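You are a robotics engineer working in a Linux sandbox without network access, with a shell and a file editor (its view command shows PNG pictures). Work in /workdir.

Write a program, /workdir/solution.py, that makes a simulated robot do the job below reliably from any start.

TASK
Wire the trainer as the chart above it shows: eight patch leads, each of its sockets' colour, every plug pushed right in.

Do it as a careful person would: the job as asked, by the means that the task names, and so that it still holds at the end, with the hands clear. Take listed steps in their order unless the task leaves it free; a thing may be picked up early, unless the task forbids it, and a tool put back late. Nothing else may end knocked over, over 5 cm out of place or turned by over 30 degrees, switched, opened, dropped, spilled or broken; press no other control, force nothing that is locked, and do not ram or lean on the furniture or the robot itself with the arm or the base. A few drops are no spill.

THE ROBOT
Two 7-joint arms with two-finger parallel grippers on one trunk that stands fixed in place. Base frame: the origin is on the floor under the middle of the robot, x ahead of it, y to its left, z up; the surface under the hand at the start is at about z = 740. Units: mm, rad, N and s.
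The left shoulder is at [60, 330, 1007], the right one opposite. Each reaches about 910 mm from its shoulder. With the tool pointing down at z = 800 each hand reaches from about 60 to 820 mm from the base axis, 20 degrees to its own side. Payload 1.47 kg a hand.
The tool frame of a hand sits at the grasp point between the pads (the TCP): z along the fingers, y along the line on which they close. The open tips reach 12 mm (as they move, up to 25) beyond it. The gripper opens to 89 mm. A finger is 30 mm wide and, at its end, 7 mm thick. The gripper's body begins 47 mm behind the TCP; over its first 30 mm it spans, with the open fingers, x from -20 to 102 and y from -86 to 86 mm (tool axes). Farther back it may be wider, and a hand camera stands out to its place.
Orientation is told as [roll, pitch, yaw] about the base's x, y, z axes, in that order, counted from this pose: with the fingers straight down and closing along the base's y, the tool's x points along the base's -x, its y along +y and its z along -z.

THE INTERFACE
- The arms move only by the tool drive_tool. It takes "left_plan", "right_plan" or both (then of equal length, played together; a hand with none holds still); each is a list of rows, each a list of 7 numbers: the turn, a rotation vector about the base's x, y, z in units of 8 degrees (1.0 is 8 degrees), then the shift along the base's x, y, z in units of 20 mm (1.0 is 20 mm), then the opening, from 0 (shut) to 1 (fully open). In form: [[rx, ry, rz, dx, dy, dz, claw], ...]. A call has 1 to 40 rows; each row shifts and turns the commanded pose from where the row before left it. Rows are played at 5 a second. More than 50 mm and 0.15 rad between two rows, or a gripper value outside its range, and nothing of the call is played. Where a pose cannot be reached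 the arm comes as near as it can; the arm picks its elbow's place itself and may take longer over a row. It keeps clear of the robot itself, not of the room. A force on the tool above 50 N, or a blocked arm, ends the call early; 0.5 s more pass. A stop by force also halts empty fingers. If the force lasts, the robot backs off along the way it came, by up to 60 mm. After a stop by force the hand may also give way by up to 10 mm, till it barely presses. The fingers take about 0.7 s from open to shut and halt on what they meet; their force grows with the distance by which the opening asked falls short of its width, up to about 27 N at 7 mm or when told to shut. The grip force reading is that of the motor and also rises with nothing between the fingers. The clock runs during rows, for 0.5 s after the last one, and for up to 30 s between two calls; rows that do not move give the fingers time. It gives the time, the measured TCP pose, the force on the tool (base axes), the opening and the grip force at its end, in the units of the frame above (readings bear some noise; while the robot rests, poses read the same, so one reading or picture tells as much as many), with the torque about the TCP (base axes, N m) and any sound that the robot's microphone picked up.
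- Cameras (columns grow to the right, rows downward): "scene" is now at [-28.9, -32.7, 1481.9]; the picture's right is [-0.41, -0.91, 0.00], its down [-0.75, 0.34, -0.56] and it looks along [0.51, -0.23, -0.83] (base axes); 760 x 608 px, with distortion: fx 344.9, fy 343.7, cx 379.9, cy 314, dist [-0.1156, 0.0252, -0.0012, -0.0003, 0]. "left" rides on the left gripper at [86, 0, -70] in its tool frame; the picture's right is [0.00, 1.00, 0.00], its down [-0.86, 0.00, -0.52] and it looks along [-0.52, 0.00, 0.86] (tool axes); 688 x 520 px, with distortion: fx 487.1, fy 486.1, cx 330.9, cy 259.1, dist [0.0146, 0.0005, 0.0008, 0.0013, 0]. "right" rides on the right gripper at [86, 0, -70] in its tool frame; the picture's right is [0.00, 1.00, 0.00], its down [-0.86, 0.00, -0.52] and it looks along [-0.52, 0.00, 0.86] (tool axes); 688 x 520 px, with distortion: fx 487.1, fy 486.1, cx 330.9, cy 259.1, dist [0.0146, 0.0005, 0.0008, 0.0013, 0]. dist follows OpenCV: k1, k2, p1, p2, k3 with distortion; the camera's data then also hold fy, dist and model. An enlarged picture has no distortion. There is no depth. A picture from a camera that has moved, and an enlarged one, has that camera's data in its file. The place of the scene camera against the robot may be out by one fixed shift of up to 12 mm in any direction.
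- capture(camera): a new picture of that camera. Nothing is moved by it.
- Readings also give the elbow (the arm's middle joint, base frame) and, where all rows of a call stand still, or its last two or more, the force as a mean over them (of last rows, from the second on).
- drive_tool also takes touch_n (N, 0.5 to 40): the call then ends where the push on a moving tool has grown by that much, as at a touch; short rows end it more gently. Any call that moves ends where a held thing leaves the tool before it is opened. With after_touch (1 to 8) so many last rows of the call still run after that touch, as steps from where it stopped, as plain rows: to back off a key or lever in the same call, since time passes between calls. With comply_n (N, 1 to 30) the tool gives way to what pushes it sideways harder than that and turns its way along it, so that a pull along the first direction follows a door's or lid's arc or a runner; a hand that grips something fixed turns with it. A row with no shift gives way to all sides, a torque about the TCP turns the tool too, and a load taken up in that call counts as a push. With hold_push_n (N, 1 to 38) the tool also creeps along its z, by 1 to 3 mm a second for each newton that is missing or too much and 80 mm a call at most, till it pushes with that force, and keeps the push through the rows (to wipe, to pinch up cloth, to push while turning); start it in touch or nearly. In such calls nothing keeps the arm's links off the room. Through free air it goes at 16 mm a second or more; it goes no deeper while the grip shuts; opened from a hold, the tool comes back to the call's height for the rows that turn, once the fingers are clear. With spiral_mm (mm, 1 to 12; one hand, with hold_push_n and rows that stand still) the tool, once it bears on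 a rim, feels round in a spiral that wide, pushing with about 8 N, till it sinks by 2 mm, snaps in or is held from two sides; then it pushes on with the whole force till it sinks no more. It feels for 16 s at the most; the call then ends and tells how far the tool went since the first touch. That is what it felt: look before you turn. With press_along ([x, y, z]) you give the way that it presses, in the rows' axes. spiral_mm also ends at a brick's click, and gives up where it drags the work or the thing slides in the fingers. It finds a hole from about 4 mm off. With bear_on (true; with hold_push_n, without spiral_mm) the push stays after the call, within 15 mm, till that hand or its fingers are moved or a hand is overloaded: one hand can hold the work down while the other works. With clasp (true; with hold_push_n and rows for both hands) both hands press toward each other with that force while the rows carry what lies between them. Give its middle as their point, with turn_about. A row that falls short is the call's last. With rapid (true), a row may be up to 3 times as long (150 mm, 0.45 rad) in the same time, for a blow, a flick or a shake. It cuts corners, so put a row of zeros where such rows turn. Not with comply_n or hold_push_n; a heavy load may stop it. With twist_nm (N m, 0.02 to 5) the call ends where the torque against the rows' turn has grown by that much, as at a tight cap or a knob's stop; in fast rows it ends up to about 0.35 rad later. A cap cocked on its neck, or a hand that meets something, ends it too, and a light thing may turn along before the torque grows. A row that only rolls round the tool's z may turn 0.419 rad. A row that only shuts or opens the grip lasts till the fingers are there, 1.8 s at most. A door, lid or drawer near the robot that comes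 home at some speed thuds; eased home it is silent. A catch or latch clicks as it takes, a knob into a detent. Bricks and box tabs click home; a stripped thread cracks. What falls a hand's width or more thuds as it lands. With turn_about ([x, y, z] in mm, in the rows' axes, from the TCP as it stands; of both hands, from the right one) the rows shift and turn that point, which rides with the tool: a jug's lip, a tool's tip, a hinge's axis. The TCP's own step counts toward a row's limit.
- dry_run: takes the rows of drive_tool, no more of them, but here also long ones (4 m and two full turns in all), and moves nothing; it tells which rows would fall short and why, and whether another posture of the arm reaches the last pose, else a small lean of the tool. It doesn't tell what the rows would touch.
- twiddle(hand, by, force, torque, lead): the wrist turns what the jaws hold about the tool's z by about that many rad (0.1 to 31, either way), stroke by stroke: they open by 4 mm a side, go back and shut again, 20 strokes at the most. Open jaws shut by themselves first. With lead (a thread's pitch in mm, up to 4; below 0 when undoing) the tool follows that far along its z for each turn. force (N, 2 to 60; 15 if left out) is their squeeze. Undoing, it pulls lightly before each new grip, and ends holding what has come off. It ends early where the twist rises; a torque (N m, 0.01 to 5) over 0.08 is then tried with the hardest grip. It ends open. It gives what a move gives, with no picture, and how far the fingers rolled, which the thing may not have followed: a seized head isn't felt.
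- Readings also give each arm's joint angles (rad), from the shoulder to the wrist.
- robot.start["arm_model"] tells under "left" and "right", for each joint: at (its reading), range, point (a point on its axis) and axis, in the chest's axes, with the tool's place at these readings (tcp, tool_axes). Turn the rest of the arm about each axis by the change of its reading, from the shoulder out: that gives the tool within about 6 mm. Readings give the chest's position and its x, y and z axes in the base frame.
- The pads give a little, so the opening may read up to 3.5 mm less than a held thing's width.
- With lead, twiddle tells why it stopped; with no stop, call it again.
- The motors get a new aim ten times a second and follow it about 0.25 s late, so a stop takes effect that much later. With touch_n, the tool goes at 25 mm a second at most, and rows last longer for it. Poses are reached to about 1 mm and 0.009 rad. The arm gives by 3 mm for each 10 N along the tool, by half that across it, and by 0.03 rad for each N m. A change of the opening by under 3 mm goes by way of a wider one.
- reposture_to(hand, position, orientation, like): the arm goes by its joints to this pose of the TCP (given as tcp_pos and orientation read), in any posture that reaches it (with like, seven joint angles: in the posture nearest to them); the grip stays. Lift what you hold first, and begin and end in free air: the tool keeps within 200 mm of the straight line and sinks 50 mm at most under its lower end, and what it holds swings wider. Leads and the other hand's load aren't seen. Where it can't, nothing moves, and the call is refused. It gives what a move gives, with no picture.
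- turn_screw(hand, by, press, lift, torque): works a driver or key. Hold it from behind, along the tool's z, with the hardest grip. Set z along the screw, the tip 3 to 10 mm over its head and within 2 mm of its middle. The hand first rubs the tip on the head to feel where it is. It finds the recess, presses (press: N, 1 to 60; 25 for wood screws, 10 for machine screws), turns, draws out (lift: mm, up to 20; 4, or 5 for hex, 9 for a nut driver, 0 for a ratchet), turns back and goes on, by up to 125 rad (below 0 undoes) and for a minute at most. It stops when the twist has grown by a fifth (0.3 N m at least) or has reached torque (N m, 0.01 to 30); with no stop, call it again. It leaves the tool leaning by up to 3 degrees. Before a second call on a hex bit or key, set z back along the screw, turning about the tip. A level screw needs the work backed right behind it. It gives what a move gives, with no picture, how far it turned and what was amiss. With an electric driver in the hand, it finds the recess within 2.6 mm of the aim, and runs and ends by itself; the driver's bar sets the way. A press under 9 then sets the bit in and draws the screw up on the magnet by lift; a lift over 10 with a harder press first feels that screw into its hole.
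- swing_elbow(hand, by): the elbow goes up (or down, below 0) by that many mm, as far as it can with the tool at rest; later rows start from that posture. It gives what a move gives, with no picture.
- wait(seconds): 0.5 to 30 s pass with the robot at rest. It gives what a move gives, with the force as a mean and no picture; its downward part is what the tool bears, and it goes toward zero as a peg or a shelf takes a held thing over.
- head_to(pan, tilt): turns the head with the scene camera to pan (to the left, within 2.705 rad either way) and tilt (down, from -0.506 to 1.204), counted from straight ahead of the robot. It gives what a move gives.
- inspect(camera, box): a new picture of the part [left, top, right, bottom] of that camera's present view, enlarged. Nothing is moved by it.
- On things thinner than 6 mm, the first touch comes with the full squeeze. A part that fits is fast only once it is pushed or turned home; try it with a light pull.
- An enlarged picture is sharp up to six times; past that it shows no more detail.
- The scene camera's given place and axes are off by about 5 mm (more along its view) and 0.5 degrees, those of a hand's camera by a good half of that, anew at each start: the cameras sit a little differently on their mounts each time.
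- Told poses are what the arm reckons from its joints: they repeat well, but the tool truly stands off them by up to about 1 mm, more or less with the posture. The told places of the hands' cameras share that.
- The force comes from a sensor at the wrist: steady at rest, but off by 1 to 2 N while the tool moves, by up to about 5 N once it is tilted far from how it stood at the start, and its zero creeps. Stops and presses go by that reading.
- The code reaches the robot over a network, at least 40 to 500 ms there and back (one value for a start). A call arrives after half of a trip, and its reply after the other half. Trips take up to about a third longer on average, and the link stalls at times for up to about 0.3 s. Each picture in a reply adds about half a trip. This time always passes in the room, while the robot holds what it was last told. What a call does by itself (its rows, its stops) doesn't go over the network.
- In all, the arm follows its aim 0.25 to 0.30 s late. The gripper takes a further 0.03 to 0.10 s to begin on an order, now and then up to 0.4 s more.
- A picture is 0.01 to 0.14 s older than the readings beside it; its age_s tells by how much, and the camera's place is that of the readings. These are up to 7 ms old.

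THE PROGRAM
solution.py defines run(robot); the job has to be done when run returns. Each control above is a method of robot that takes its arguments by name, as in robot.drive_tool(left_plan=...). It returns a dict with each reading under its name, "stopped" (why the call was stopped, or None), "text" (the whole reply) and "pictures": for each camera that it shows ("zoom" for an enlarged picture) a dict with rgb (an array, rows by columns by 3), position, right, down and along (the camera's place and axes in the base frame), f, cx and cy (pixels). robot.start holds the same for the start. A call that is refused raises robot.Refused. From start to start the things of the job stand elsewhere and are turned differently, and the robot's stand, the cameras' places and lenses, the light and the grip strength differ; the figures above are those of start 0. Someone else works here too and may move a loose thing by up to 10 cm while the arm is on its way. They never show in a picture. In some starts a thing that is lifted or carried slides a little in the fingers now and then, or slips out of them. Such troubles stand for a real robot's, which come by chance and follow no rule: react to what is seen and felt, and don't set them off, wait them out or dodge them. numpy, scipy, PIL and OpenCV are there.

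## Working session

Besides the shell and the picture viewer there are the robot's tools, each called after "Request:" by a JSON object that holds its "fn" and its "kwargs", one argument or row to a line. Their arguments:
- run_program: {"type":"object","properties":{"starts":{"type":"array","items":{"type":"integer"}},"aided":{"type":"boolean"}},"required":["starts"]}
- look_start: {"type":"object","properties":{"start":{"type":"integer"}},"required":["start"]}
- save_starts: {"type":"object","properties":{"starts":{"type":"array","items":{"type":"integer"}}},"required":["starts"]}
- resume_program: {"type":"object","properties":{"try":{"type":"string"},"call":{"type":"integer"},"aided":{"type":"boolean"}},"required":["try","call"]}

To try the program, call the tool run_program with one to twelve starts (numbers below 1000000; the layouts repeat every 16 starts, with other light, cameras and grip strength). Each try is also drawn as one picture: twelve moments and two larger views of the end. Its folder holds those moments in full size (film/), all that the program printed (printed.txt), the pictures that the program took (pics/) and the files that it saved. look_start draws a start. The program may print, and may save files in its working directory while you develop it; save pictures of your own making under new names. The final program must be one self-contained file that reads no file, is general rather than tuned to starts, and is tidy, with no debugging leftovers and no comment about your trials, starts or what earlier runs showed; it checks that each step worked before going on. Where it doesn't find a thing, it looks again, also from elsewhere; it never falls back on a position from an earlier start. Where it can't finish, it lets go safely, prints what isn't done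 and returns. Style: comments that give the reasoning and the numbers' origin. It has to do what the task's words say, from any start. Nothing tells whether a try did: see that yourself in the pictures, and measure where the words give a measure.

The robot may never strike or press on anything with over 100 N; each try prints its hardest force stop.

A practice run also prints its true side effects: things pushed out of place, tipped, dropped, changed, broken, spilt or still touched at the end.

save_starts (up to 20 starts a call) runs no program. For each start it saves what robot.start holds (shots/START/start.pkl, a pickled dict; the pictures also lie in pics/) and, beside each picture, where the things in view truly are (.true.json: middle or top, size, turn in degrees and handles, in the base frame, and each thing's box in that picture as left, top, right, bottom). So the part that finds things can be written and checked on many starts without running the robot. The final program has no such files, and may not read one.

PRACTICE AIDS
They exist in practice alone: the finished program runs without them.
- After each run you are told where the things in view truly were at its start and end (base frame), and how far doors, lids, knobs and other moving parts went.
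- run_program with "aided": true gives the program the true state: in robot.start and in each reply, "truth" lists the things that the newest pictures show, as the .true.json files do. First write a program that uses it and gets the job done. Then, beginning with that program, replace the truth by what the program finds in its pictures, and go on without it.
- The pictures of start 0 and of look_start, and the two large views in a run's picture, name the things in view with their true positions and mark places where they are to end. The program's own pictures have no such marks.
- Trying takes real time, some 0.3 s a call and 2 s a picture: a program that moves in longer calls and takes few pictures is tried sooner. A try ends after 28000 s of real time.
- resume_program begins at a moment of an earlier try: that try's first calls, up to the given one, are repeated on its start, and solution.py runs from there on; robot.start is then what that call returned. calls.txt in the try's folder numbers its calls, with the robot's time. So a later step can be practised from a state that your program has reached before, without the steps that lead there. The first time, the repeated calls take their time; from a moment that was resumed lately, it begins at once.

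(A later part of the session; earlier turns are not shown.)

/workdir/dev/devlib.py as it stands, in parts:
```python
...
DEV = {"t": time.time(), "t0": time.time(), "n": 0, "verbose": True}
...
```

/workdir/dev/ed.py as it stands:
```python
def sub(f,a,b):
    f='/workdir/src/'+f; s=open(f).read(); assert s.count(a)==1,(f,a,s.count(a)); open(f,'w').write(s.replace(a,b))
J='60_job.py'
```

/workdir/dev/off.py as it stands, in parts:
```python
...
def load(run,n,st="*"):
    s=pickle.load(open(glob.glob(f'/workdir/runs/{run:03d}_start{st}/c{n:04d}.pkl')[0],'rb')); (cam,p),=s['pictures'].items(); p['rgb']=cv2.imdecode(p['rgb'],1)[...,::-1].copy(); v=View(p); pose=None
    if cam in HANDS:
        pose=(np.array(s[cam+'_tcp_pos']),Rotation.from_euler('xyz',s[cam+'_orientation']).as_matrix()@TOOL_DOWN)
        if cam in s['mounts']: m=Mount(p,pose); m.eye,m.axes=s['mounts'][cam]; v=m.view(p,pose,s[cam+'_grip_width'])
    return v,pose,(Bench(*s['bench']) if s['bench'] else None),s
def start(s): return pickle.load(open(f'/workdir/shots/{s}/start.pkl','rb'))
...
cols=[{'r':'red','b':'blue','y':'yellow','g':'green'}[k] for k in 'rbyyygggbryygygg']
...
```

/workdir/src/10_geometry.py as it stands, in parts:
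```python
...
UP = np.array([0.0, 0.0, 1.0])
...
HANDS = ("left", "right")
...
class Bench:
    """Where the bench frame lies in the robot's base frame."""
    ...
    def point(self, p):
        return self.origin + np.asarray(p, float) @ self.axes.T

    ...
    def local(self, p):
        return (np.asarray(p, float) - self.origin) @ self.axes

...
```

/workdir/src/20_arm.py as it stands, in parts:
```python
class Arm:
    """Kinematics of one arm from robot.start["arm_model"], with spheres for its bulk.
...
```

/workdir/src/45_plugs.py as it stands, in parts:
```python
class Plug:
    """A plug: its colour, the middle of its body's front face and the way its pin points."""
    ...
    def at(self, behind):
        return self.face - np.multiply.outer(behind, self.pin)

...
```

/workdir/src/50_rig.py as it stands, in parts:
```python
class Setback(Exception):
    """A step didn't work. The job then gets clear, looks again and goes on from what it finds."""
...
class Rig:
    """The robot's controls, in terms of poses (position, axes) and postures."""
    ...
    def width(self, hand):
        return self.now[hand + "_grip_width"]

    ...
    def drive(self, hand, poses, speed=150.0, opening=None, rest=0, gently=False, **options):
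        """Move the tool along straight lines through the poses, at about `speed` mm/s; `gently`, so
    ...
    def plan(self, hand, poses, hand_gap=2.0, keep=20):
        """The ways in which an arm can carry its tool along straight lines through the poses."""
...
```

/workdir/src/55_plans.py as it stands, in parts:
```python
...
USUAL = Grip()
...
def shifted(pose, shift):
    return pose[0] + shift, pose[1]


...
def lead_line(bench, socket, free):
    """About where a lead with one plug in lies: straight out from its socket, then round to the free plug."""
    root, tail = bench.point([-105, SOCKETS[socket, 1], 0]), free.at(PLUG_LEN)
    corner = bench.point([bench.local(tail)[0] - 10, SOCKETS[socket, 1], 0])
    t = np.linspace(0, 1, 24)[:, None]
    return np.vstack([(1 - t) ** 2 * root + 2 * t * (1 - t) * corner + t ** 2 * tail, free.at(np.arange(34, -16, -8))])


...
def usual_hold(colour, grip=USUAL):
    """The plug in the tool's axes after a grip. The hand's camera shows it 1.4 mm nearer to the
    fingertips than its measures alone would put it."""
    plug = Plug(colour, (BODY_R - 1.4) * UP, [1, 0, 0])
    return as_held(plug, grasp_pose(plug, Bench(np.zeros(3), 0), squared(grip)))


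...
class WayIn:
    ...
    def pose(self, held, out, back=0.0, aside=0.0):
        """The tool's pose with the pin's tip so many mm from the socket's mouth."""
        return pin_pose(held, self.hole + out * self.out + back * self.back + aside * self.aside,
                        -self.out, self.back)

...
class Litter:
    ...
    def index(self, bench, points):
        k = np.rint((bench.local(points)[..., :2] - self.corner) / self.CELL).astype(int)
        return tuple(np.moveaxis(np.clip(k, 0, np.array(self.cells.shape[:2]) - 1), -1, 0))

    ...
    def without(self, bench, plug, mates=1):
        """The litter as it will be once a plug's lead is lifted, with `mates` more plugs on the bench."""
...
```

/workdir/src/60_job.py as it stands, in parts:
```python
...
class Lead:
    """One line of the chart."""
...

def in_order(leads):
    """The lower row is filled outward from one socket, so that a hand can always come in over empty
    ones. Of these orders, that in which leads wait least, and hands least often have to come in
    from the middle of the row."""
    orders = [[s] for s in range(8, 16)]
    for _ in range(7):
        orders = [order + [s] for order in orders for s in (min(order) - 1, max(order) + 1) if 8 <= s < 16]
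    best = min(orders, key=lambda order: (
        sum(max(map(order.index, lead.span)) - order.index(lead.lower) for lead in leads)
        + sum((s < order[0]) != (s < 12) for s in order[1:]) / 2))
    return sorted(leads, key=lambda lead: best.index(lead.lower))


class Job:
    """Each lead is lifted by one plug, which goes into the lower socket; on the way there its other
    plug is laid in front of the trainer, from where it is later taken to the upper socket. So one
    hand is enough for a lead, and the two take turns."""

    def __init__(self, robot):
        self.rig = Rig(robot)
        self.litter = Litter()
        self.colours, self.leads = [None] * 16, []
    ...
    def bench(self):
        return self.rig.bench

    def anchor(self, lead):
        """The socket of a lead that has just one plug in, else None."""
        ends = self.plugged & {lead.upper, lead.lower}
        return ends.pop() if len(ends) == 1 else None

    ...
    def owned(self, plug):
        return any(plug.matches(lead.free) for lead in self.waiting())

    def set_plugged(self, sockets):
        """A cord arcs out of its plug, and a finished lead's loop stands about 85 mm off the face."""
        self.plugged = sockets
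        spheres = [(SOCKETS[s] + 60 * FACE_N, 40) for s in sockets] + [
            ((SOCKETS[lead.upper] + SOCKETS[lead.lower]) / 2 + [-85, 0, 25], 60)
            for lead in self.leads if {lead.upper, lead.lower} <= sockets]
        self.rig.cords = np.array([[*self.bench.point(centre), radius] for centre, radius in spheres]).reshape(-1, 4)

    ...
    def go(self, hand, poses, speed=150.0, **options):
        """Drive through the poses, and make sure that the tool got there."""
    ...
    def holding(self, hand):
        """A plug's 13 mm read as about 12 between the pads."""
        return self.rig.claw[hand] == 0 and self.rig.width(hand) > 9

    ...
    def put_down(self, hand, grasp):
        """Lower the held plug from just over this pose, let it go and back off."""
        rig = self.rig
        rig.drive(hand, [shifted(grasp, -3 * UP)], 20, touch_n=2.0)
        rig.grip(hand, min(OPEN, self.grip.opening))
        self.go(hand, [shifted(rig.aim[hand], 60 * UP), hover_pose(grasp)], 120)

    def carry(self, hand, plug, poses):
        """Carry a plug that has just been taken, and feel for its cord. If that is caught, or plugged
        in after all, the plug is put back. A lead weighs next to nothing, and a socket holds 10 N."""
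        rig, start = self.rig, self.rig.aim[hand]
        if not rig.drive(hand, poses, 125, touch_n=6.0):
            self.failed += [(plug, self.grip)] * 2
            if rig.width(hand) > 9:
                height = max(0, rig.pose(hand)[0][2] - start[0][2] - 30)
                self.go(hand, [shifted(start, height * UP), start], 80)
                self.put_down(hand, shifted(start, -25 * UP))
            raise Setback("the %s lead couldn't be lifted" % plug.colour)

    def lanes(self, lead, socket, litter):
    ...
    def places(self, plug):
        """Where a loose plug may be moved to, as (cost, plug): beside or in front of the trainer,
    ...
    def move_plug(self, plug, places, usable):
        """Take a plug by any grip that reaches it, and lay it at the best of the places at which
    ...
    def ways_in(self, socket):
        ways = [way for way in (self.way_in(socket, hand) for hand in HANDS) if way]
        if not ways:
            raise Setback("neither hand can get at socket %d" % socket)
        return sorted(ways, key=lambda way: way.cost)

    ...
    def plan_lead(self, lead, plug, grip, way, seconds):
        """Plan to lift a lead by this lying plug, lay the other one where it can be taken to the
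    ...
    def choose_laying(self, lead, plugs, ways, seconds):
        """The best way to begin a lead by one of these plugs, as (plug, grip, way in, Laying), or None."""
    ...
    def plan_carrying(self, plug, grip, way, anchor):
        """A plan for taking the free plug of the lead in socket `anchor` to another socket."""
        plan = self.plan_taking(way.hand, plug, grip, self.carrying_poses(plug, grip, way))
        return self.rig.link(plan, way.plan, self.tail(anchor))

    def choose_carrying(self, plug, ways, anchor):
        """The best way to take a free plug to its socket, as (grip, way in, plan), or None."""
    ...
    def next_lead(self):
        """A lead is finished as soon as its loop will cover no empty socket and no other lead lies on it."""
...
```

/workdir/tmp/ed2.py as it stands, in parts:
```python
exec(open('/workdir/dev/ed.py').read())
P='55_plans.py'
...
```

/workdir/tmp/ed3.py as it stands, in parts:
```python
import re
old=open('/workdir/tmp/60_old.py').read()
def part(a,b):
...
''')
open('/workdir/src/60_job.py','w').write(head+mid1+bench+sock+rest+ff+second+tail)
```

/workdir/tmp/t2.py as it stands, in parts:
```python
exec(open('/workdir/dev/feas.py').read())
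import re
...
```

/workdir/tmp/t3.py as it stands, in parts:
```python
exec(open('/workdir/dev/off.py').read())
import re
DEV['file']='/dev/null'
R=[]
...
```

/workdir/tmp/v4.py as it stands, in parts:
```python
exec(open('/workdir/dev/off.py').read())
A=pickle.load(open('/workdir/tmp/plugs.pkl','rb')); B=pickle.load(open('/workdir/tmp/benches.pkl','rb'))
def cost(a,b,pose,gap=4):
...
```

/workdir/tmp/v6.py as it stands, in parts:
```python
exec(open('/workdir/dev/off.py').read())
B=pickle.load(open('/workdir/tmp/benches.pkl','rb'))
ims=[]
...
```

```bash
cd /workdir && python - <<'EOF'
exec(open('/workdir/dev/ed.py').read())
sub(J,'''        if not rig.drive(hand, poses, 125, touch_n=6.0):
            self.failed += [(plug, self.grip)] * 2
            if rig.width(hand) > 9:
                height = max(0, rig.pose(hand)[0][2] - start[0][2] - 30)
                self.go(hand, [shifted(start, height * UP), start], 80)
                self.put_down(hand, shifted(start, -25 * UP))
            raise Setback("the %s lead couldn't be lifted" % plug.colour)
''','''        try:
            self.go(hand, poses, 125, touch_n=6.0)
        except Setback:
            if self.holding(hand):
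                self.failed += [(plug, self.grip)] * 2
                height = np.clip(rig.pose(hand)[0][2] - start[0][2] - 30, 0, 150)
                self.go(hand, [shifted(start, height * UP), start], 80)
                self.put_down(hand, shifted(start, -25 * UP))
            raise
''')
EOF
cat > dev/feas.py <<'EOF'
exec(open('/workdir/dev/off.py').read())
B=pickle.load(open('/workdir/tmp/benches.pkl','rb')); P=pickle.load(open('/workdir/tmp/plugs.pkl','rb'))
PAIRS=[(0,9),(1,8),(2,11),(3,13),(4,10),(5,14),(6,15),(7,12)]
def fake(s):
    st=start(s); _R=Rig.__init__; Rig.__init__=lambda *a:None; job=Job(None); Rig.__init__=_R; rig=job.rig
    rig.now=dict(st); rig.arms={h:Arm(st,h) for h in HANDS}; rig.parked=set(); rig.cords=np.zeros((0,4)); rig.bench=Bench([*B[s][0][:2],740],B[s][1]); rig.aim={}
    job.colours=cols; job.leads=in_order([Lead(u,l,cols[l]) for u,l in PAIRS])
    plugs=[Plug(*p) for side in P[s] for p in side]
    job.litter.plugs=plugs
    for p in plugs:
        m=min((q for q in plugs if q is not p and q.colour==p.colour),key=lambda q:abs(np.linalg.norm(q.face-p.face)-38)+50*(1-q.pin@p.pin))
        pts=np.vstack([p.at(np.arange(-10,150,1.0)),np.linspace(p.at(150),m.at(150),40)])
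        for o in (-2,0,2): job.litter.maps[p.colour][job.litter.index(job.bench,pts+[o,0,0])]=True
    return job
EOF
cat > dev/lanes.py <<'EOF'
exec(open('/workdir/dev/feas.py').read())
DEV['file']='/dev/null'
ims=[]
C={'red':(0,0,255),'green':(0,160,0),'yellow':(0,200,220),'blue':(255,0,0)}
for s in map(int,sys.argv[2:]):
    job=fake(s); b=job.bench; out=[]; t=time.time()
    job.take=job.go=job.put_down=job.carry=lambda *a,**k:None; job.rig.aim={h:(np.zeros(3),np.eye(3)) for h in HANDS}
    P2=lambda p:(int(450-b.local(p)[1]),int(200-b.local(p)[0]))
    im=np.full((460,900,3),255,np.uint8); cv2.rectangle(im,(450-184,80),(450+184,268),(128,128,128),1); cv2.line(im,(0,455),(900,455),(0,0,0))
    for c,m in job.litter.maps.items():
        for q in job.litter.cells[m]: cv2.circle(im,P2(b.point(q)),1,C[c])
    for p in job.litter.plugs: cv2.line(im,P2(p.at(5)),P2(p.at(28)),C[p.colour],12)
    drawn={}; W=lambda w:f"{w.hand[0].upper()}{w.azimuth}({w.cost:.0f})"
    while job.next_lead():
        lead=job.next_lead(); upper,lower=lead.upper,lead.lower
        if job.anchor(lead) is not None:
            ways=job.ways_in(upper); c=job.choose_carrying(lead.free,ways,lower)
            if c: out.append(f"T{upper}:{W(c[1])}{c[2].cost:.0f}"+(f"t{c[0].twist}" if c[0].twist else ""))
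            else:
                lanes=job.lanes(lead,lower,job.litter.without(b,lead.free,0))
                r=job.move_plug(lead.free,lanes,lambda p: any(job.plan_carrying(p,USUAL,w,lower).cost<6 for w in ways))
                out.append(f"T{upper}:[MOVE {np.round(b.local(lead.free.face)[:2])}->{r and np.round(b.local(r.face)[:2])}]")
            job.litter.maps[lead.colour][drawn[lower]]=False; job.litter.plugs=[p for p in job.litter.plugs if p is not lead.free]; job.set_plugged(job.plugged|{upper}); continue
        try: ways=job.ways_in(lower)
        except Setback: ways=[]
        second=job.ways_in(upper)
        c=sorted([p for p in job.litter.plugs if p.colour==cols[lower] and not job.owned(p) and (job.bench.local(p.face)[1]>0)==(lower<12)],key=job.awkwardness)
        ch=job.choose_laying(lead,c,ways,second); tag=""
        if c and not ch:
            for p in c:
                pl=job.move_plug(p,job.places(p),lambda place: any(job.plan_lead(lead,place,USUAL,w,second) for w in ways))
                if pl:
                    job.litter=job.litter.without(b,p); ch=job.choose_laying(lead,[pl],ways,second); tag="mv"; cv2.line(im,P2(p.face),P2(pl.face),(128,128,128),1); break
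        if ch:
            p,g,w,r=ch; job.litter=job.litter.without(job.bench,p); cv2.putText(im,str(lower),P2(p.at(-25)),0,0.45,(0,0,0),1); lead.free=r.free
            hd=round(np.degrees(np.arctan2(*(r.lay[0][1]@usual_hold(None).pin)[1::-1])))
            out.append(f"B{lower-8}:{tag}{W(w)}{r.cost:.0f}/{r.plan.cost:.0f}h{hd}"+(f"t{g.twist}" if g.twist else ""))
        else:
            if c: job.litter=job.litter.without(job.bench,c[0])
            lead.free=job.lanes(lead,lower,job.litter)[0][1]; out.append(f"B{lower-8}:NONE({len(c)};{','.join(map(W,ways))})")
        f=lead.free; line=lead_line(b,lower,f); pts=np.vstack([np.linspace(u,v,12) for u,v in zip(line,line[1:])])
        drawn[lower]=job.litter.index(b,pts); job.litter.maps[lead.colour][drawn[lower]]=True
        cv2.line(im,P2(f.at(0)),P2(f.at(42)),(255,0,255),3); cv2.polylines(im,[np.array([P2(q) for q in line])],False,(255,0,255),1); cv2.putText(im,f"{lower}",P2(f.at(0)),0,0.45,(255,0,255),1)
        job.begun.append(lead); job.litter.plugs.append(f); job.set_plugged(job.plugged|{lower})
    print(s," ".join(out),f"{time.time()-t:.0f}s",flush=True)
    cv2.putText(im,str(s),(60,130),0,1,(0,0,0),2); ims.append(im[100:,50:850])
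cv2.imwrite('/workdir/tmp/'+sys.argv[1],np.vstack([np.hstack(ims[i:i+2]) for i in range(0,len(ims),2)]))
EOF
export OMP_NUM_THREADS=1 OPENBLAS_NUM_THREADS=1
(timeout 560 python dev/lanes.py l1.png 0 1 2 3 > tmp/l1.txt 2>&1 &) ; timeout 560 python dev/lanes.py l2.png 4 5 6 7 > tmp/l2.txt 2>&1; sleep 5; cat tmp/l1.txt tmp/l2.txt
```

```text
0 B3:L80(0)5/1h-90 B2:L80(0)11/1h-90 B4:R-80(0)11/1h90 T4:L40(0)0 T2:L33(0)0 B5:R-80(0)5/2h90 T3:R-33(0)4 B6:R-80(0)2/1h45 T5:R-33(0)0 B7:R-80(0)1/1h45 T6:R-33(0)1 T7:R-33(0)2 B1:L70(0)1/2h-90 B0:NONE(2;L80(0),R70(2)) T1:L33(0)0 T0:L33(0)0 42s
1 B3:L80(0)3/3h-45 B2:L80(0)10/2h-90 T2:R-33(0)0 B4:R-80(0)1/1h90 T4:L33(0)0 B5:R-80(0)4/3h90 T3:R-33(0)0 B6:R-80(0)2/2h0 T5:R-33(0)0 B7:R-80(0)2/4h90 T6:R-33(0)0 T7:R-33(0)0 B1:L80(0)1/1h-45 B0:L80(0)2/4h-90t18 T1:L33(0)0 T0:L33(0)0 25s
4 B3:L80(0)1/1h-45 B2:L80(0)3/1h-45 T2:L33(0)0 B4:R-80(0)3/2h90 T4:L33(0)0 B5:R-80(0)8/4h90 T3:L33(0)0 B6:R-80(0)1/1h90 T5:R-33(0)0 B7:R-80(0)2/2h90 T6:R-33(0)0 T7:L33(0)0 B1:L80(0)1/2h-90 B0:L80(0)1/1h-90 T1:L33(0)0 T0:L33(0)0 17s
5 B3:L80(0)3/2h-90 B2:L80(0)10/4h-45 T2:R-33(0)0 B4:R-80(0)2/1h90 T4:L33(0)0 B5:R-80(0)4/2h90 T3:R-33(0)0 B6:R-80(0)2/2h45 T5:R-33(0)0 B7:R-80(0)3/6h90t-18 T6:R-33(0)0 T7:R-33(0)0 B1:L80(0)2/3h-45 B0:L80(0)2/2h-90 T1:L33(0)1 T0:L33(0)1 17s
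6 B3:L80(0)4/1h-45 B2:L80(0)5/4h-90 T2:L33(0)0 B4:R-80(0)2/2h45 T4:L33(0)0 B5:R-80(0)3/2h90 T3:L33(0)0 B6:R-80(0)3/2h90 T5:L33(0)0 B7:R-80(0)2/2h90 T6:R-33(0)1 T7:R-33(0)0 B1:L80(0)1/1h-45 B0:L80(0)3/5h-90 T1:L33(0)0 T0:L33(0)0 13s
7 B3:L80(0)5/2h-91 B2:L80(0)7/1h-91 T2:R-33(0)0 B4:R-80(0)8/1h89 T4:L33(0)0 B5:R-80(0)4/1h44 T3:R-33(0)0 B6:R-80(0)1/2h44 T5:R-33(0)0 B7:R-80(0)3/4h89t-35 T6:R-33(0)0 T7:R-33(0)0 B1:L80(0)2/2h-46 B0:L80(0)1/1h-91 T1:L33(0)1 T0:L33(0)3 20s
```

```bash
cd /workdir && python - <<'EOF'
exec(open('/workdir/dev/ed.py').read())
sub(J,'''    ones. Of these orders, that in which leads wait least, and hands least often have to come in
    from the middle of the row."""''','''    ones. Of these orders, that in which the fewest leads wait, for the shortest time, and hands
    least often have to come in from the other one's side."""''')
sub(J,'''    best = min(orders, key=lambda order: (
        sum(max(map(order.index, lead.span)) - order.index(lead.lower) for lead in leads)
        + sum((s < order[0]) != (s < 12) for s in order[1:]) / 2))
    return sorted(leads, key=lambda lead: best.index(lead.lower))
''','''
    def cost(order):
        waits = [max(map(order.index, lead.span)) - order.index(lead.lower) for lead in leads]
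        return np.count_nonzero(waits), sum(waits) + sum((s < order[0]) != (s < 12) for s in order[1:]) / 2

    best = min(orders, key=cost)
    return sorted(leads, key=lambda lead: best.index(lead.lower))
''')
EOF
export OMP_NUM_THREADS=1 OPENBLAS_NUM_THREADS=1
(timeout 560 python dev/lanes.py l1.png 0 1 2 3 4 5 6 7 > tmp/l1.txt 2>&1 &) ; timeout 560 python dev/lanes.py l2.png 8 9 10 11 12 13 14 15 > tmp/l2.txt 2>&1; while pgrep -f lanes.py >/dev/null; do sleep 2; done; cat tmp/l1.txt tmp/l2.txt
```

```text
0 B2:R-80(0)4/3h0 B3:R-80(0)7/3h90 T2:L33(0)0 B4:R-80(0)8/2h90 B5:R-80(0)7/0h90 T3:R-33(0)1 B6:R-80(0)1/1h45 T5:R-33(0)1 B7:R-80(0)1/1h45 T6:R-33(0)1 T7:R-33(0)3 T4:R-33(0)0 B1:L80(0)1/2h-90 B0:NONE(2;L80(0),R70(2)) T1:L33(0)0 T0:L33(0)0 54s
1 B2:L80(0)2/2h-90 B3:L33(3)8/2h-90 T2:L33(0)0 B4:R-80(0)2/1h45 T4:R-33(0)0 B5:R-80(0)5/3h90 T3:L33(0)0 B6:R-80(0)2/2h0 T5:R-33(0)0 B7:R-80(0)3/4h90 T6:R-33(0)0 T7:R-33(0)0 B1:L80(0)1/1h-45 B0:L80(0)2/3h-90t18 T1:L33(0)0 T0:L33(0)0 29s
2 B2:L80(0)2/1h-45 B3:L-80(1)3/2h90t-18 T2:L33(0)2 B4:R-80(0)5/1h45 T4:L33(0)5 B5:R-80(0)3/2h90 T3:L33(0)4 B6:R-80(0)2/1h90 T5:L33(0)2 B7:R-80(0)2/2h90t-18 T6:R-40(0)3 T7:L33(0)3t-35 B1:L80(0)1/1h-45 B0:L80(0)1/1h-45 T1:L40(0)0 T0:L33(0)2 31s
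3 B2:L80(0)4/6h-89 B3:L-70(2)11/5h1 T2:L47(1)0 B4:R-80(0)7/3h46 T4:R-55(1)2 B5:R-80(0)7/6h91 T3:L40(2)4t-18 B6:R-80(0)4/6h91 T5:R-47(1)1 B7:R-80(0)3/6h91t-35 T6:R-47(1)1 T7:R-47(1)1 B1:L80(0)2/3h-89 B0:L80(0)2/3h-44t18 T1:L47(1)0 T0:L55(1)0 43s
4 B2:L80(0)1/0h-45 B3:L33(3)4/2h-90 T2:R-40(0)0 B4:R-80(0)10/3h90 T4:L33(0)0 B5:R-80(0)9/7h90 T3:L33(0)0 B6:R-80(0)1/1h90 T5:R-33(0)0 B7:R-80(0)2/4h90 T6:R-33(0)0 T7:L33(0)0 B1:L80(0)1/1h-90 B0:L80(0)1/1h-45 T1:L33(0)0 T0:L33(0)0 36s
5 B2:L80(0)3/4h-90 B3:L-55(3)8/3h90t-18 T2:R-33(0)0 B4:R-80(0)2/1h90 T4:R-33(0)0 B5:R-80(0)5/3h90 T3:L33(0)0 B6:R-80(0)4/1h45 T5:R-33(0)0 B7:R-80(0)3/5h90t-18 T6:R-33(0)0 T7:R-33(0)0 B1:L80(0)3/4h-45 B0:L80(0)1/1h-90 T1:L33(0)1 T0:L33(0)1 33s
6 B2:L80(0)4/4h-45 B3:L33(3)5/1h0 T2:L33(0)0 B4:R-80(0)3/3h90 T4:R-33(0)0 B5:R-80(0)3/2h90 T3:L33(0)0 B6:R-80(0)3/2h90 T5:L33(0)0 B7:R-80(0)2/2h90 T6:R-33(0)1 T7:R-33(0)1 B1:L80(0)1/1h-45 B0:L80(0)6/7h-90 T1:R-33(0)0 T0:L33(0)0 12s
7 B2:L80(0)3/2h-91 B3:L-80(1)9/3h89t-18 T2:L33(0)0 B4:R-80(0)13/1h89 T4:R-33(0)1 B5:R-80(0)5/1h44 T3:R-33(0)0 B6:R-80(0)1/2h89 T5:R-33(0)0 B7:R-80(0)2/4h89t-35 T6:R-33(0)0 T7:R-33(0)0 B1:L80(0)2/2h-46 B0:L80(0)2/1h-91 T1:L33(0)1 T0:L33(0)3 41s
8 B2:L80(0)3/3h-90 B3:L-70(2)9/4h90t-18 T2:R-47(1)1 B4:R-80(0)2/2h45 T4:R-40(0)0 B5:R-80(0)6/3h90 T3:L33(0)1 B6:R-80(0)4/1h45 T5:R-40(0)0 B7:R-80(0)4/5h45 T6:R-33(0)0 T7:R-33(0)0 B1:L80(0)1/2h-45 B0:L80(0)2/2h-45 T1:L33(0)0 T0:L33(0)0 63s
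9 B2:L80(0)2/3h-90 B3:NONE(2;R-80(0),L33(3)) T2:R-33(0)0 B4:R-80(0)7/2h90 T4:L40(0)0 B5:R-80(0)5/6h90 T3:L33(1)0 B6:R-80(0)1/2h45 T5:R-33(0)0 B7:R-80(0)2/3h90t-18 T6:R-33(0)0 T7:R-33(0)0 B1:L80(0)4/8h-90 B0:L80(0)5/8h-90 T1:L33(0)0 T0:L33(0)0 208s
10 B2:L80(0)1/2h-45 B3:L-55(2)5/2h90t-18 T2:L40(0)5 B4:R-80(0)2/3h90 T4:L33(0)0 B5:R-80(0)5/4h90 T3:L33(1)6 B6:R-80(0)4/5h90 T5:R-47(1)2 B7:R-80(0)2/2h90t-35 T6:R-47(1)0 T7:R-40(0)1 B1:L80(0)1/1h-45 B0:mvL80(0)2/2h-45 T1:L40(1)0 T0:L55(1)0 16s
11 B2:L80(0)0/0h-46 B3:L-80(1)7/6h89t-35 T2:R-55(1)2 B4:R-80(0)5/3h89 T4:L40(1)1 B5:R-80(0)4/3h44 T3:L40(2)1 B6:R-80(0)3/6h89 T5:R-47(1)0 B7:R-80(0)3/6h89 T6:R-47(1)1 T7:R-40(0)1 B1:L80(0)2/4h-46 B0:L80(0)2/3h-91 T1:L47(1)0 T0:L47(1)1 34s
12 B2:L80(0)1/2h-45 B3:mvR-80(0)4/2h0 T2:R-47(1)1 B4:R-80(0)11/3h45 T4:L40(1)1 B5:R-80(0)5/6h90 T3:L40(2)1 B6:R-80(0)6/6h45 T5:L40(3)2 B7:R-80(0)3/6h90 T6:R-40(0)0 T7:R-40(0)0 B1:L80(0)3/6h-90 B0:L80(0)4/6h-90 T1:L40(0)0 T0:L40(1)1 96s
13 B2:L80(0)1/1h-45 B3:L-80(1)4/1h90t-18 T2:L33(0)2 B4:R-80(0)2/1h90 T4:L33(0)1 B5:R-80(0)2/1h90 T3:L33(0)2 B6:R-80(0)3/2h90 T5:R-47(1)2 B7:R-80(0)1/1h90t-18 T6:R-40(0)0 T7:R-40(0)0 B1:L80(0)1/1h-45 B0:L80(0)1/1h-45 T1:L33(0)0 T0:L40(1)1 15s
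14 B2:R-80(0)2/3h0t18 B3:L33(3)6/3h-90 T2:L33(0)0 B4:R-80(0)3/3h45 T4:L33(0)1 B5:R-80(0)3/2h90 T3:L33(0)0 B6:R-80(0)3/2h90 T5:L33(0)0 B7:R-80(0)3/3h90 T6:R-33(0)2 T7:R-33(0)1 B1:L70(1)2/4h-45t18 B0:L70(1)1/1h-45t18 T1:L33(0)1 T0:L33(0)0 40s
15 B2:L80(0)3/4h-90 B3:L-80(1)7/5h90 T2:L47(1)4t-18 B4:R-80(0)4/5h90 T4:L40(1)0 B5:R-80(0)11/4h90 T3:L40(2)1t35 B6:R-80(0)3/6h90 T5:R-47(1)1 B7:R-80(0)3/6h90 T6:R-47(1)1 T7:R-47(1)1 B1:L80(0)2/3h-45 B0:NONE(2;L80(0)) T1:L47(1)0 T0:L55(1)0 34s
```

```bash
cd /workdir && python - <<'EOF'
exec(open('/workdir/dev/ed.py').read())
sub(J,'''    orders = [[s] for s in range(8, 16)]''','''    orders = [[s] for s in range(15, 7, -1)]''')
EOF
export OMP_NUM_THREADS=1 OPENBLAS_NUM_THREADS=1
(timeout 570 python dev/lanes.py l1.png 0 1 2 3 4 5 6 7 > tmp/l1.txt 2>&1 &) ; timeout 570 python dev/lanes.py l2.png 8 9 10 11 12 13 14 15 > tmp/l2.txt 2>&1; while pgrep -f lanes.py >/dev/null; do sleep 2; done; cat tmp/l1.txt tmp/l2.txt
```

```text
0 B5:R-80(0)3/2h90 B6:R-80(0)7/2h90 T5:R-33(0)2 B7:R-80(0)1/1h45 T6:R-33(0)1 B4:R80(1)3/2h-90t18 T7:R-33(0)3 B3:R70(2)5/2h-90 B2:L80(0)7/2h-90 T4:L40(0)0 T2:R-33(0)2 T3:R-33(0)4 B1:L80(0)1/2h-90 B0:NONE(2;L80(0),R70(2)) T1:L33(0)0 T0:L33(0)0 33s
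1 B5:R-80(0)3/3h45 B6:R-80(0)3/2h90 T5:L33(0)0 B7:R-80(0)2/2h45 T6:R-33(0)0 B4:R20(4)4/1h-45t-35 T7:L33(0)0 B3:L80(0)8/1h0 T3:R-33(0)0 B2:L80(0)3/2h-90 T4:R-33(0)0 T2:L33(0)0 B1:L80(0)1/1h-45 B0:L80(0)2/3h-90t18 T1:L33(0)0 T0:L33(0)0 32s
2 B5:L80(0)5/1h-90 B6:R-80(0)3/1h45 T5:L33(0)2t-18 B7:R-80(0)2/1h90 T6:R-40(0)3 B4:L80(0)7/4h-90t-18 T7:L33(0)5t-18 B3:L80(0)5/1h-45 B2:L80(0)4/2h-90 T4:L33(0)4 T2:L33(0)2t18 T3:L33(0)4 B1:L80(0)1/1h-45 B0:L80(0)1/1h-45 T1:L33(0)0 T0:L33(0)2 21s
3 B5:L80(0)3/0h-44 B6:R-80(0)2/2h46 T5:R-47(1)1 B7:R-80(0)3/6h91 T6:R-47(1)1 B4:NONE(2;L80(0),R-47(11)) T7:R-47(1)1 B3:L80(0)12/4h-89 T3:L40(0)0t35 B2:L80(0)8/4h-89 T4:L40(1)1t35 T2:L47(1)1 B1:L80(0)2/3h-89 B0:L80(0)2/3h1t18 T1:L47(1)0 T0:L55(1)0 97s
4 B5:R-80(0)4/3h90 B6:L33(3)5/1h-45 T5:L33(0)0 B7:R-80(0)1/1h90 T6:R-33(0)0 B4:R-47(11)5/7h90t-35 T7:R-33(0)0 B3:L80(0)1/1h-45 B2:L80(0)2/1h-45 T4:L33(0)0 T2:L33(0)0 T3:L33(0)0 B1:L80(0)1/1h-90 B0:L80(0)1/1h-45 T1:L33(0)0 T0:L33(0)0 34s
5 B5:R-80(0)5/4h90 B6:R-80(0)2/4h90 T5:R-33(0)0 B7:R-80(0)1/2h45 T6:R-33(0)0 B4:R20(8)3/4h-90t-18 T7:R-33(0)0 B3:L80(0)6/4h-45 B2:L80(0)6/4h-45 T4:L33(0)0 T2:R-33(0)0 T3:L33(0)0 B1:L80(0)3/4h-45 B0:L80(0)1/1h-90 T1:L33(0)1 T0:L33(0)1 15s
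6 B5:R-80(0)2/2h90 B6:R-80(0)1/1h45 T5:R-33(0)1 B7:R-80(0)2/2h45 T6:R-33(0)2 B4:L80(0)4/3h-90 T7:R-33(0)0 B3:L80(0)6/4h-90 B2:L80(0)3/2h-45 T4:L33(0)0 T2:R-33(0)0 T3:L33(0)0 B1:L70(1)1/1h-45 B0:L80(0)3/5h-90 T1:L33(0)0 T0:L33(0)0 11s
7 B5:R-80(0)2/1h44 B6:R-80(0)6/4h89 T5:L33(0)0 B7:R-80(0)1/1h89 T6:R-33(0)0 B4:mvL80(0)6/4h-46t-35 T7:R-33(0)0 B3:L80(0)11/2h-91 T3:R-33(0)0 B2:L80(0)3/2h-91 T4:R-33(0)0 T2:L33(0)0 B1:L80(0)2/2h-46 B0:L80(0)1/1h-91 T1:L33(0)1 T0:L33(0)3 24s
8 B5:R-80(0)6/6h90 B6:R-80(0)1/1h45 T5:R-40(0)0 B7:R-80(0)2/2h45 T6:R-33(0)0 B4:mvR-47(11)5/8h90 T7:R-33(0)0 B3:L80(0)7/6h-45 B2:L80(0)6/3h-90 T4:L33(0)0 T2:R-40(1)1 T3:L33(0)0 B1:L80(0)0/0h-45 B0:L80(0)1/2h-45 T1:L33(0)0 T0:L33(0)0 41s
9 B5:R-80(0)4/6h90 B6:R-80(0)8/7h90 T5:L40(0)0 B7:R-80(0)1/2h45 T6:R-33(0)0 B4:NONE(2;L80(0),R80(10)) T7:R-33(0)0 B3:L80(0)2/3h-90 T3:L33(0)0 B2:L80(0)5/3h-45 T4:R-33(0)0 T2:L33(0)0 B1:L80(0)1/2h-45 B0:L80(0)4/7h-45 T1:L33(0)0 T0:L33(0)0 163s
10 B5:L80(0)0/1h0 B6:R-80(0)2/2h90 T5:R-47(1)0 B7:R-80(0)2/3h90 T6:R-47(1)1 B4:mvL80(0)3/2h0 T7:R-40(0)1 B3:L80(0)4/2h-45 T3:L33(0)0 B2:L80(0)7/2h-45 T4:L33(0)5t-35 T2:L40(0)0 B1:L80(0)1/1h-45 B0:mvL80(0)1/2h-45 T1:L40(1)0 T0:L55(1)0 61s
11 B5:L80(0)2/1h-1 B6:R-80(0)11/4h44 T5:R-47(1)1 B7:R-80(0)3/6h89 T6:R-40(1)1 B4:R-47(11)2/1h44t-35 T7:R-40(0)1 B3:L80(0)4/0h-46 T3:L40(1)1 B2:L80(0)4/4h-46 T4:R-40(3)2 T2:L47(1)0 B1:L80(0)2/4h-91 B0:L80(0)3/4h-91 T1:L47(1)0 T0:L47(1)1 54s
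12 B5:R-80(0)5/6h90 B6:R-80(0)8/7h90 T5:L47(1)1 B7:R-80(0)10/9h90 T6:R-40(0)0t-35 B4:R-47(11)2/1h0t-35 T7:R-40(1)1 B3:L80(0)1/1h-45 B2:L80(0)7/6h-90 T4:L47(1)1 T2:L40(1)1 T3:L40(2)1 B1:L80(0)3/5h-45 B0:L80(0)4/6h-90 T1:L40(0)0 T0:L40(1)0 47s
13 B5:L80(0)1/1h-90 B6:R-80(0)2/1h90 T5:R-47(1)1 B7:R-80(0)1/1h90 T6:R-40(0)0 B4:mvL80(0)4/3h0 T7:R-40(0)0t18 B3:L80(0)4/1h-45 T3:L33(0)1 B2:L80(0)3/1h-90 T4:L33(0)3 T2:L33(0)0 B1:L80(0)1/1h-45 B0:L80(0)1/1h-45 T1:L33(0)0 T0:L40(1)1 14s
14 B5:R-80(0)1/2h90 B6:R-80(0)3/4h45 T5:L33(0)1 B7:R-80(0)3/3h45 T6:L33(0)1 B4:R80(1)2/0h-90 T7:R-33(0)1 B3:L70(1)5/4h-90t18 B2:L70(1)10/1h-45 T4:L33(0)0 T2:R-33(0)0 T3:L33(0)0 B1:R20(4)0/0h0 B0:L70(1)2/2h-45t18 T1:L33(0)0 T0:L40(0)0 49s
15 B5:R-80(0)6/6h90 B6:R-80(0)5/5h90 T5:L40(0)0 B7:R-80(0)3/6h90 T6:R-47(1)1 B4:R-47(11)6/4h45t-18 T7:R-47(1)1 B3:L80(0)7/5h-90 T3:L47(1)0t35 B2:L80(0)8/4h-90 T4:L40(2)1t35 T2:L47(1)0 B1:L80(0)2/3h-45 B0:NONE(2;L80(0)) T1:L47(1)0 T0:L55(1)0 44s
```

```bash
cd /workdir && python - <<'EOF'
exec(open('/workdir/dev/ed.py').read())
s=open('/workdir/src/60_job.py').read()
a=s[s.index('def in_order'):s.index('class Job')]
sub(J,a,'''def in_order(leads):
    """The lower row is filled outward from its middle, so that each hand comes in from its own side
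    over empty sockets. Of these orders, that in which the fewest leads wait, for the shortest time."""
    orders = [[12, 11], [11, 12], [12, 13], [11, 10]]
    for _ in range(6):
        orders = [order + [s] for order in orders for s in (min(order) - 1, max(order) + 1) if 8 <= s < 16]

    def cost(order):
        waits = [max(map(order.index, lead.span)) - order.index(lead.lower) for lead in leads]
        return np.count_nonzero(waits), sum(waits)

    best = min(orders, key=cost)
    return sorted(leads, key=lambda lead: best.index(lead.lower))


''')
EOF
export OMP_NUM_THREADS=1 OPENBLAS_NUM_THREADS=1
(timeout 570 python dev/lanes.py l1.png 0 1 2 3 4 5 6 7 > tmp/l1.txt 2>&1 &) ; timeout 570 python dev/lanes.py l2.png 8 9 10 11 12 13 14 15 > tmp/l2.txt 2>&1; while pgrep -f lanes.py >/dev/null; do sleep 2; done; cat tmp/l1.txt tmp/l2.txt
```

```text
0 B4:R-80(0)5/2h90 B3:L80(0)9/1h-90 B2:R80(1)10/3h-90 T4:R-33(0)1 T2:L33(0)0 B5:R-80(0)7/0h90 T3:R-33(0)1 B6:R-80(0)2/2h45 T5:R-33(0)2 B7:R-80(0)1/1h45 T6:R-33(0)1 T7:R-33(0)2 B1:L80(0)1/2h-90 B0:NONE(2;L80(0),R70(3)) T1:L33(0)0 T0:L33(0)0 35s
1 B4:R-80(0)1/1h45 B3:L80(0)8/2h-45 B2:L80(0)10/1h-90 T4:R-33(0)0 T2:L33(0)0 B5:R-80(0)4/3h90 T3:R-33(0)0 B6:R-80(0)2/3h45 T5:R-33(0)0 B7:R-80(0)2/4h90 T6:R-33(0)0 T7:R-33(0)0 B1:L80(0)0/1h-45 B0:L80(0)2/3h-90t18 T1:L33(0)0 T0:L33(0)0 21s
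2 B4:R-80(0)5/1h45 B3:L80(0)2/1h-45 B2:L80(0)9/0h-45 T4:L33(0)1 T2:L33(0)1 B5:R-80(0)3/2h90 T3:L33(0)4 B6:R-80(0)2/1h90 T5:L33(0)2 B7:R-80(0)2/2h90t-18 T6:R-40(0)3 T7:L33(0)5t-18 B1:L80(0)1/1h-45 B0:L80(0)1/1h-45 T1:L33(0)0 T0:L33(0)2 20s
3 B4:R-80(0)1/2h46 B3:L80(0)12/5h-89 B2:L80(0)10/4h-44 T4:L40(0)0 T2:L47(1)0 B5:R-80(0)7/6h91 T3:L40(2)2t35 B6:R-80(0)4/6h91 T5:R-47(1)1 B7:R-80(0)3/6h91t-35 T6:R-47(1)0 T7:R-47(1)1 B1:L80(0)2/3h-89 B0:L80(0)2/3h-89t18 T1:L47(1)0 T0:L55(1)0 32s
4 B4:L80(0)7/1h0 B3:L80(0)5/1h-45 B2:L80(0)3/1h-45 T4:L33(0)0 T2:L33(0)0 B5:R-80(0)9/6h90 T3:L33(0)0 B6:R-80(0)1/1h90 T5:R-33(0)0 B7:R-80(0)3/4h90 T6:R-33(0)0 T7:L33(0)0 B1:L80(0)1/2h-90 B0:L80(0)1/1h-90 T1:L33(0)0 T0:L33(0)0 29s
5 B4:R-80(0)3/1h45 B3:L80(0)11/2h-90 B2:L80(0)6/4h-45 T4:L33(0)0 T2:R-33(0)0 B5:R-80(0)6/3h90 T3:L33(0)0 B6:R-80(0)2/2h90 T5:R-33(0)0 B7:R-80(0)3/5h90t-18 T6:R-33(0)0 T7:R-33(0)0 B1:L80(0)3/4h-45 B0:L80(0)1/1h-90 T1:L33(0)1 T0:L33(0)1 33s
6 B4:R-80(0)2/2h45 B3:L80(0)4/1h-90 B2:L80(0)3/2h-90 T4:L33(0)0 T2:L33(0)0 B5:R-80(0)3/2h90 T3:L33(0)0 B6:R-80(0)3/3h90 T5:L33(0)0 B7:R-80(0)3/3h90 T6:R-33(0)1 T7:R-33(0)0 B1:L80(0)1/1h-45 B0:L80(0)3/5h-90 T1:L33(0)0 T0:L40(0)0 8s
7 B4:R-80(0)8/1h89 B3:L80(0)11/2h-91 B2:L80(0)13/0h-91 T4:L33(0)0 T2:L33(0)0 B5:R-80(0)4/0h44 T3:R-33(0)0 B6:R-80(0)1/2h89 T5:R-33(0)0 B7:R-80(0)3/4h89t-35 T6:R-33(0)0 T7:R-33(0)0 B1:L80(0)2/2h-46 B0:L80(0)1/1h-91 T1:L33(0)1 T0:L33(0)3 21s
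8 B4:L80(0)2/3h0 B3:L80(0)8/7h-90 B2:L80(0)6/3h-90 T4:L33(0)0 T2:R-40(1)1 B5:R-80(0)5/5h90 T3:R-40(1)0 B6:R-80(0)3/4h45 T5:R-40(0)0 B7:R-80(0)3/6h90 T6:R-33(0)0 T7:R-33(0)0 B1:L80(0)1/1h-45 B0:L80(0)2/2h-90 T1:L33(0)0 T0:L33(0)0 14s
9 B4:R-80(0)4/6h90 B3:L80(0)3/3h-90 B2:L80(0)5/5h-90 T4:R-33(0)0 T2:L33(0)0 B5:R-80(0)9/6h90 T3:R-33(0)0 B6:R-80(0)1/2h0 T5:R-33(0)0 B7:R-80(0)2/3h45t-18 T6:R-33(0)0 T7:L40(3)2 B1:L80(0)3/7h-90 B0:L80(0)5/8h-90 T1:L33(0)0 T0:L33(0)0 31s
10 B4:L80(0)1/1h0 B3:L80(0)5/2h-45 B2:L80(0)7/4h-90 T4:R-55(1)1t35 T2:L40(0)0 B5:R-80(0)4/2h90 T3:L33(0)6 B6:R-80(0)3/5h90 T5:R-47(1)0 B7:R-80(0)4/6h90t-35 T6:R-40(1)1 T7:L33(0)0 B1:L80(0)1/1h-45 B0:mvL80(0)2/2h-45 T1:L40(1)0 T0:L55(1)0 17s
11 B4:L80(0)3/1h-1t-18 B3:L80(0)6/1h-46 B2:L80(0)6/4h-46 T4:R-47(1)1 T2:L47(1)0 B5:R-80(0)8/1h44 T3:L40(2)0t35 B6:R-80(0)3/4h44 T5:R-47(1)1 B7:R-80(0)3/4h44 T6:R-47(1)1 T7:L40(2)2 B1:L80(0)2/4h-91 B0:L80(0)2/4h-91 T1:L47(1)0 T0:L47(1)1 29s
12 B4:R-80(0)6/6h90 B3:L80(0)2/1h-45 B2:L80(0)8/8h-90 T4:R-47(1)1 T2:L40(1)1 B5:R-80(0)9/7h90 T3:L40(2)1 B6:R-80(0)14/6h90 T5:R-40(1)1 B7:R-80(0)4/6h90 T6:R-40(0)0 T7:R-40(0)0t-35 B1:L80(0)3/6h-90 B0:L80(0)4/6h-90 T1:L40(1)1 T0:L40(1)0 53s
13 B4:L80(0)1/1h-90 B3:L80(0)4/1h-45 B2:L80(0)6/3h-90 T4:L33(0)2 T2:L33(0)0 B5:R-80(0)5/1h90 T3:L33(0)2 B6:R-80(0)2/1h90 T5:R-47(1)1 B7:R-80(0)1/1h90t-18 T6:R-40(0)0 T7:L33(0)1 B1:L80(0)1/1h-45 B0:L80(0)1/1h-45 T1:L33(0)0 T0:L47(1)1 8s
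14 B4:R-80(0)2/2h45 B3:L70(1)4/2h-45 B2:L70(1)11/1h-45 T4:L33(0)0 T2:L33(0)0 B5:R-80(0)3/2h90 T3:L33(0)0 B6:R-80(0)3/3h45 T5:L33(0)2 B7:R-80(0)4/3h90 T6:L33(0)4 T7:R-33(0)1 B1:L55(1)3/4h0 B0:L70(1)1/1h-45t18 T1:L33(0)1 T0:L40(0)0 38s
15 B4:R-80(0)5/6h90 B3:L80(0)7/5h-90 B2:L80(0)11/4h-90 T4:L40(0)0 T2:L47(1)0 B5:R-80(0)11/4h90 T3:L40(2)1t35 B6:R-80(0)3/5h90 T5:R-47(1)1 B7:R-80(0)3/6h90 T6:R-47(1)1 T7:R-47(1)1 B1:L80(0)2/4h-90 B0:NONE(2;L80(0)) T1:L47(1)0 T0:L55(1)0 36s
```

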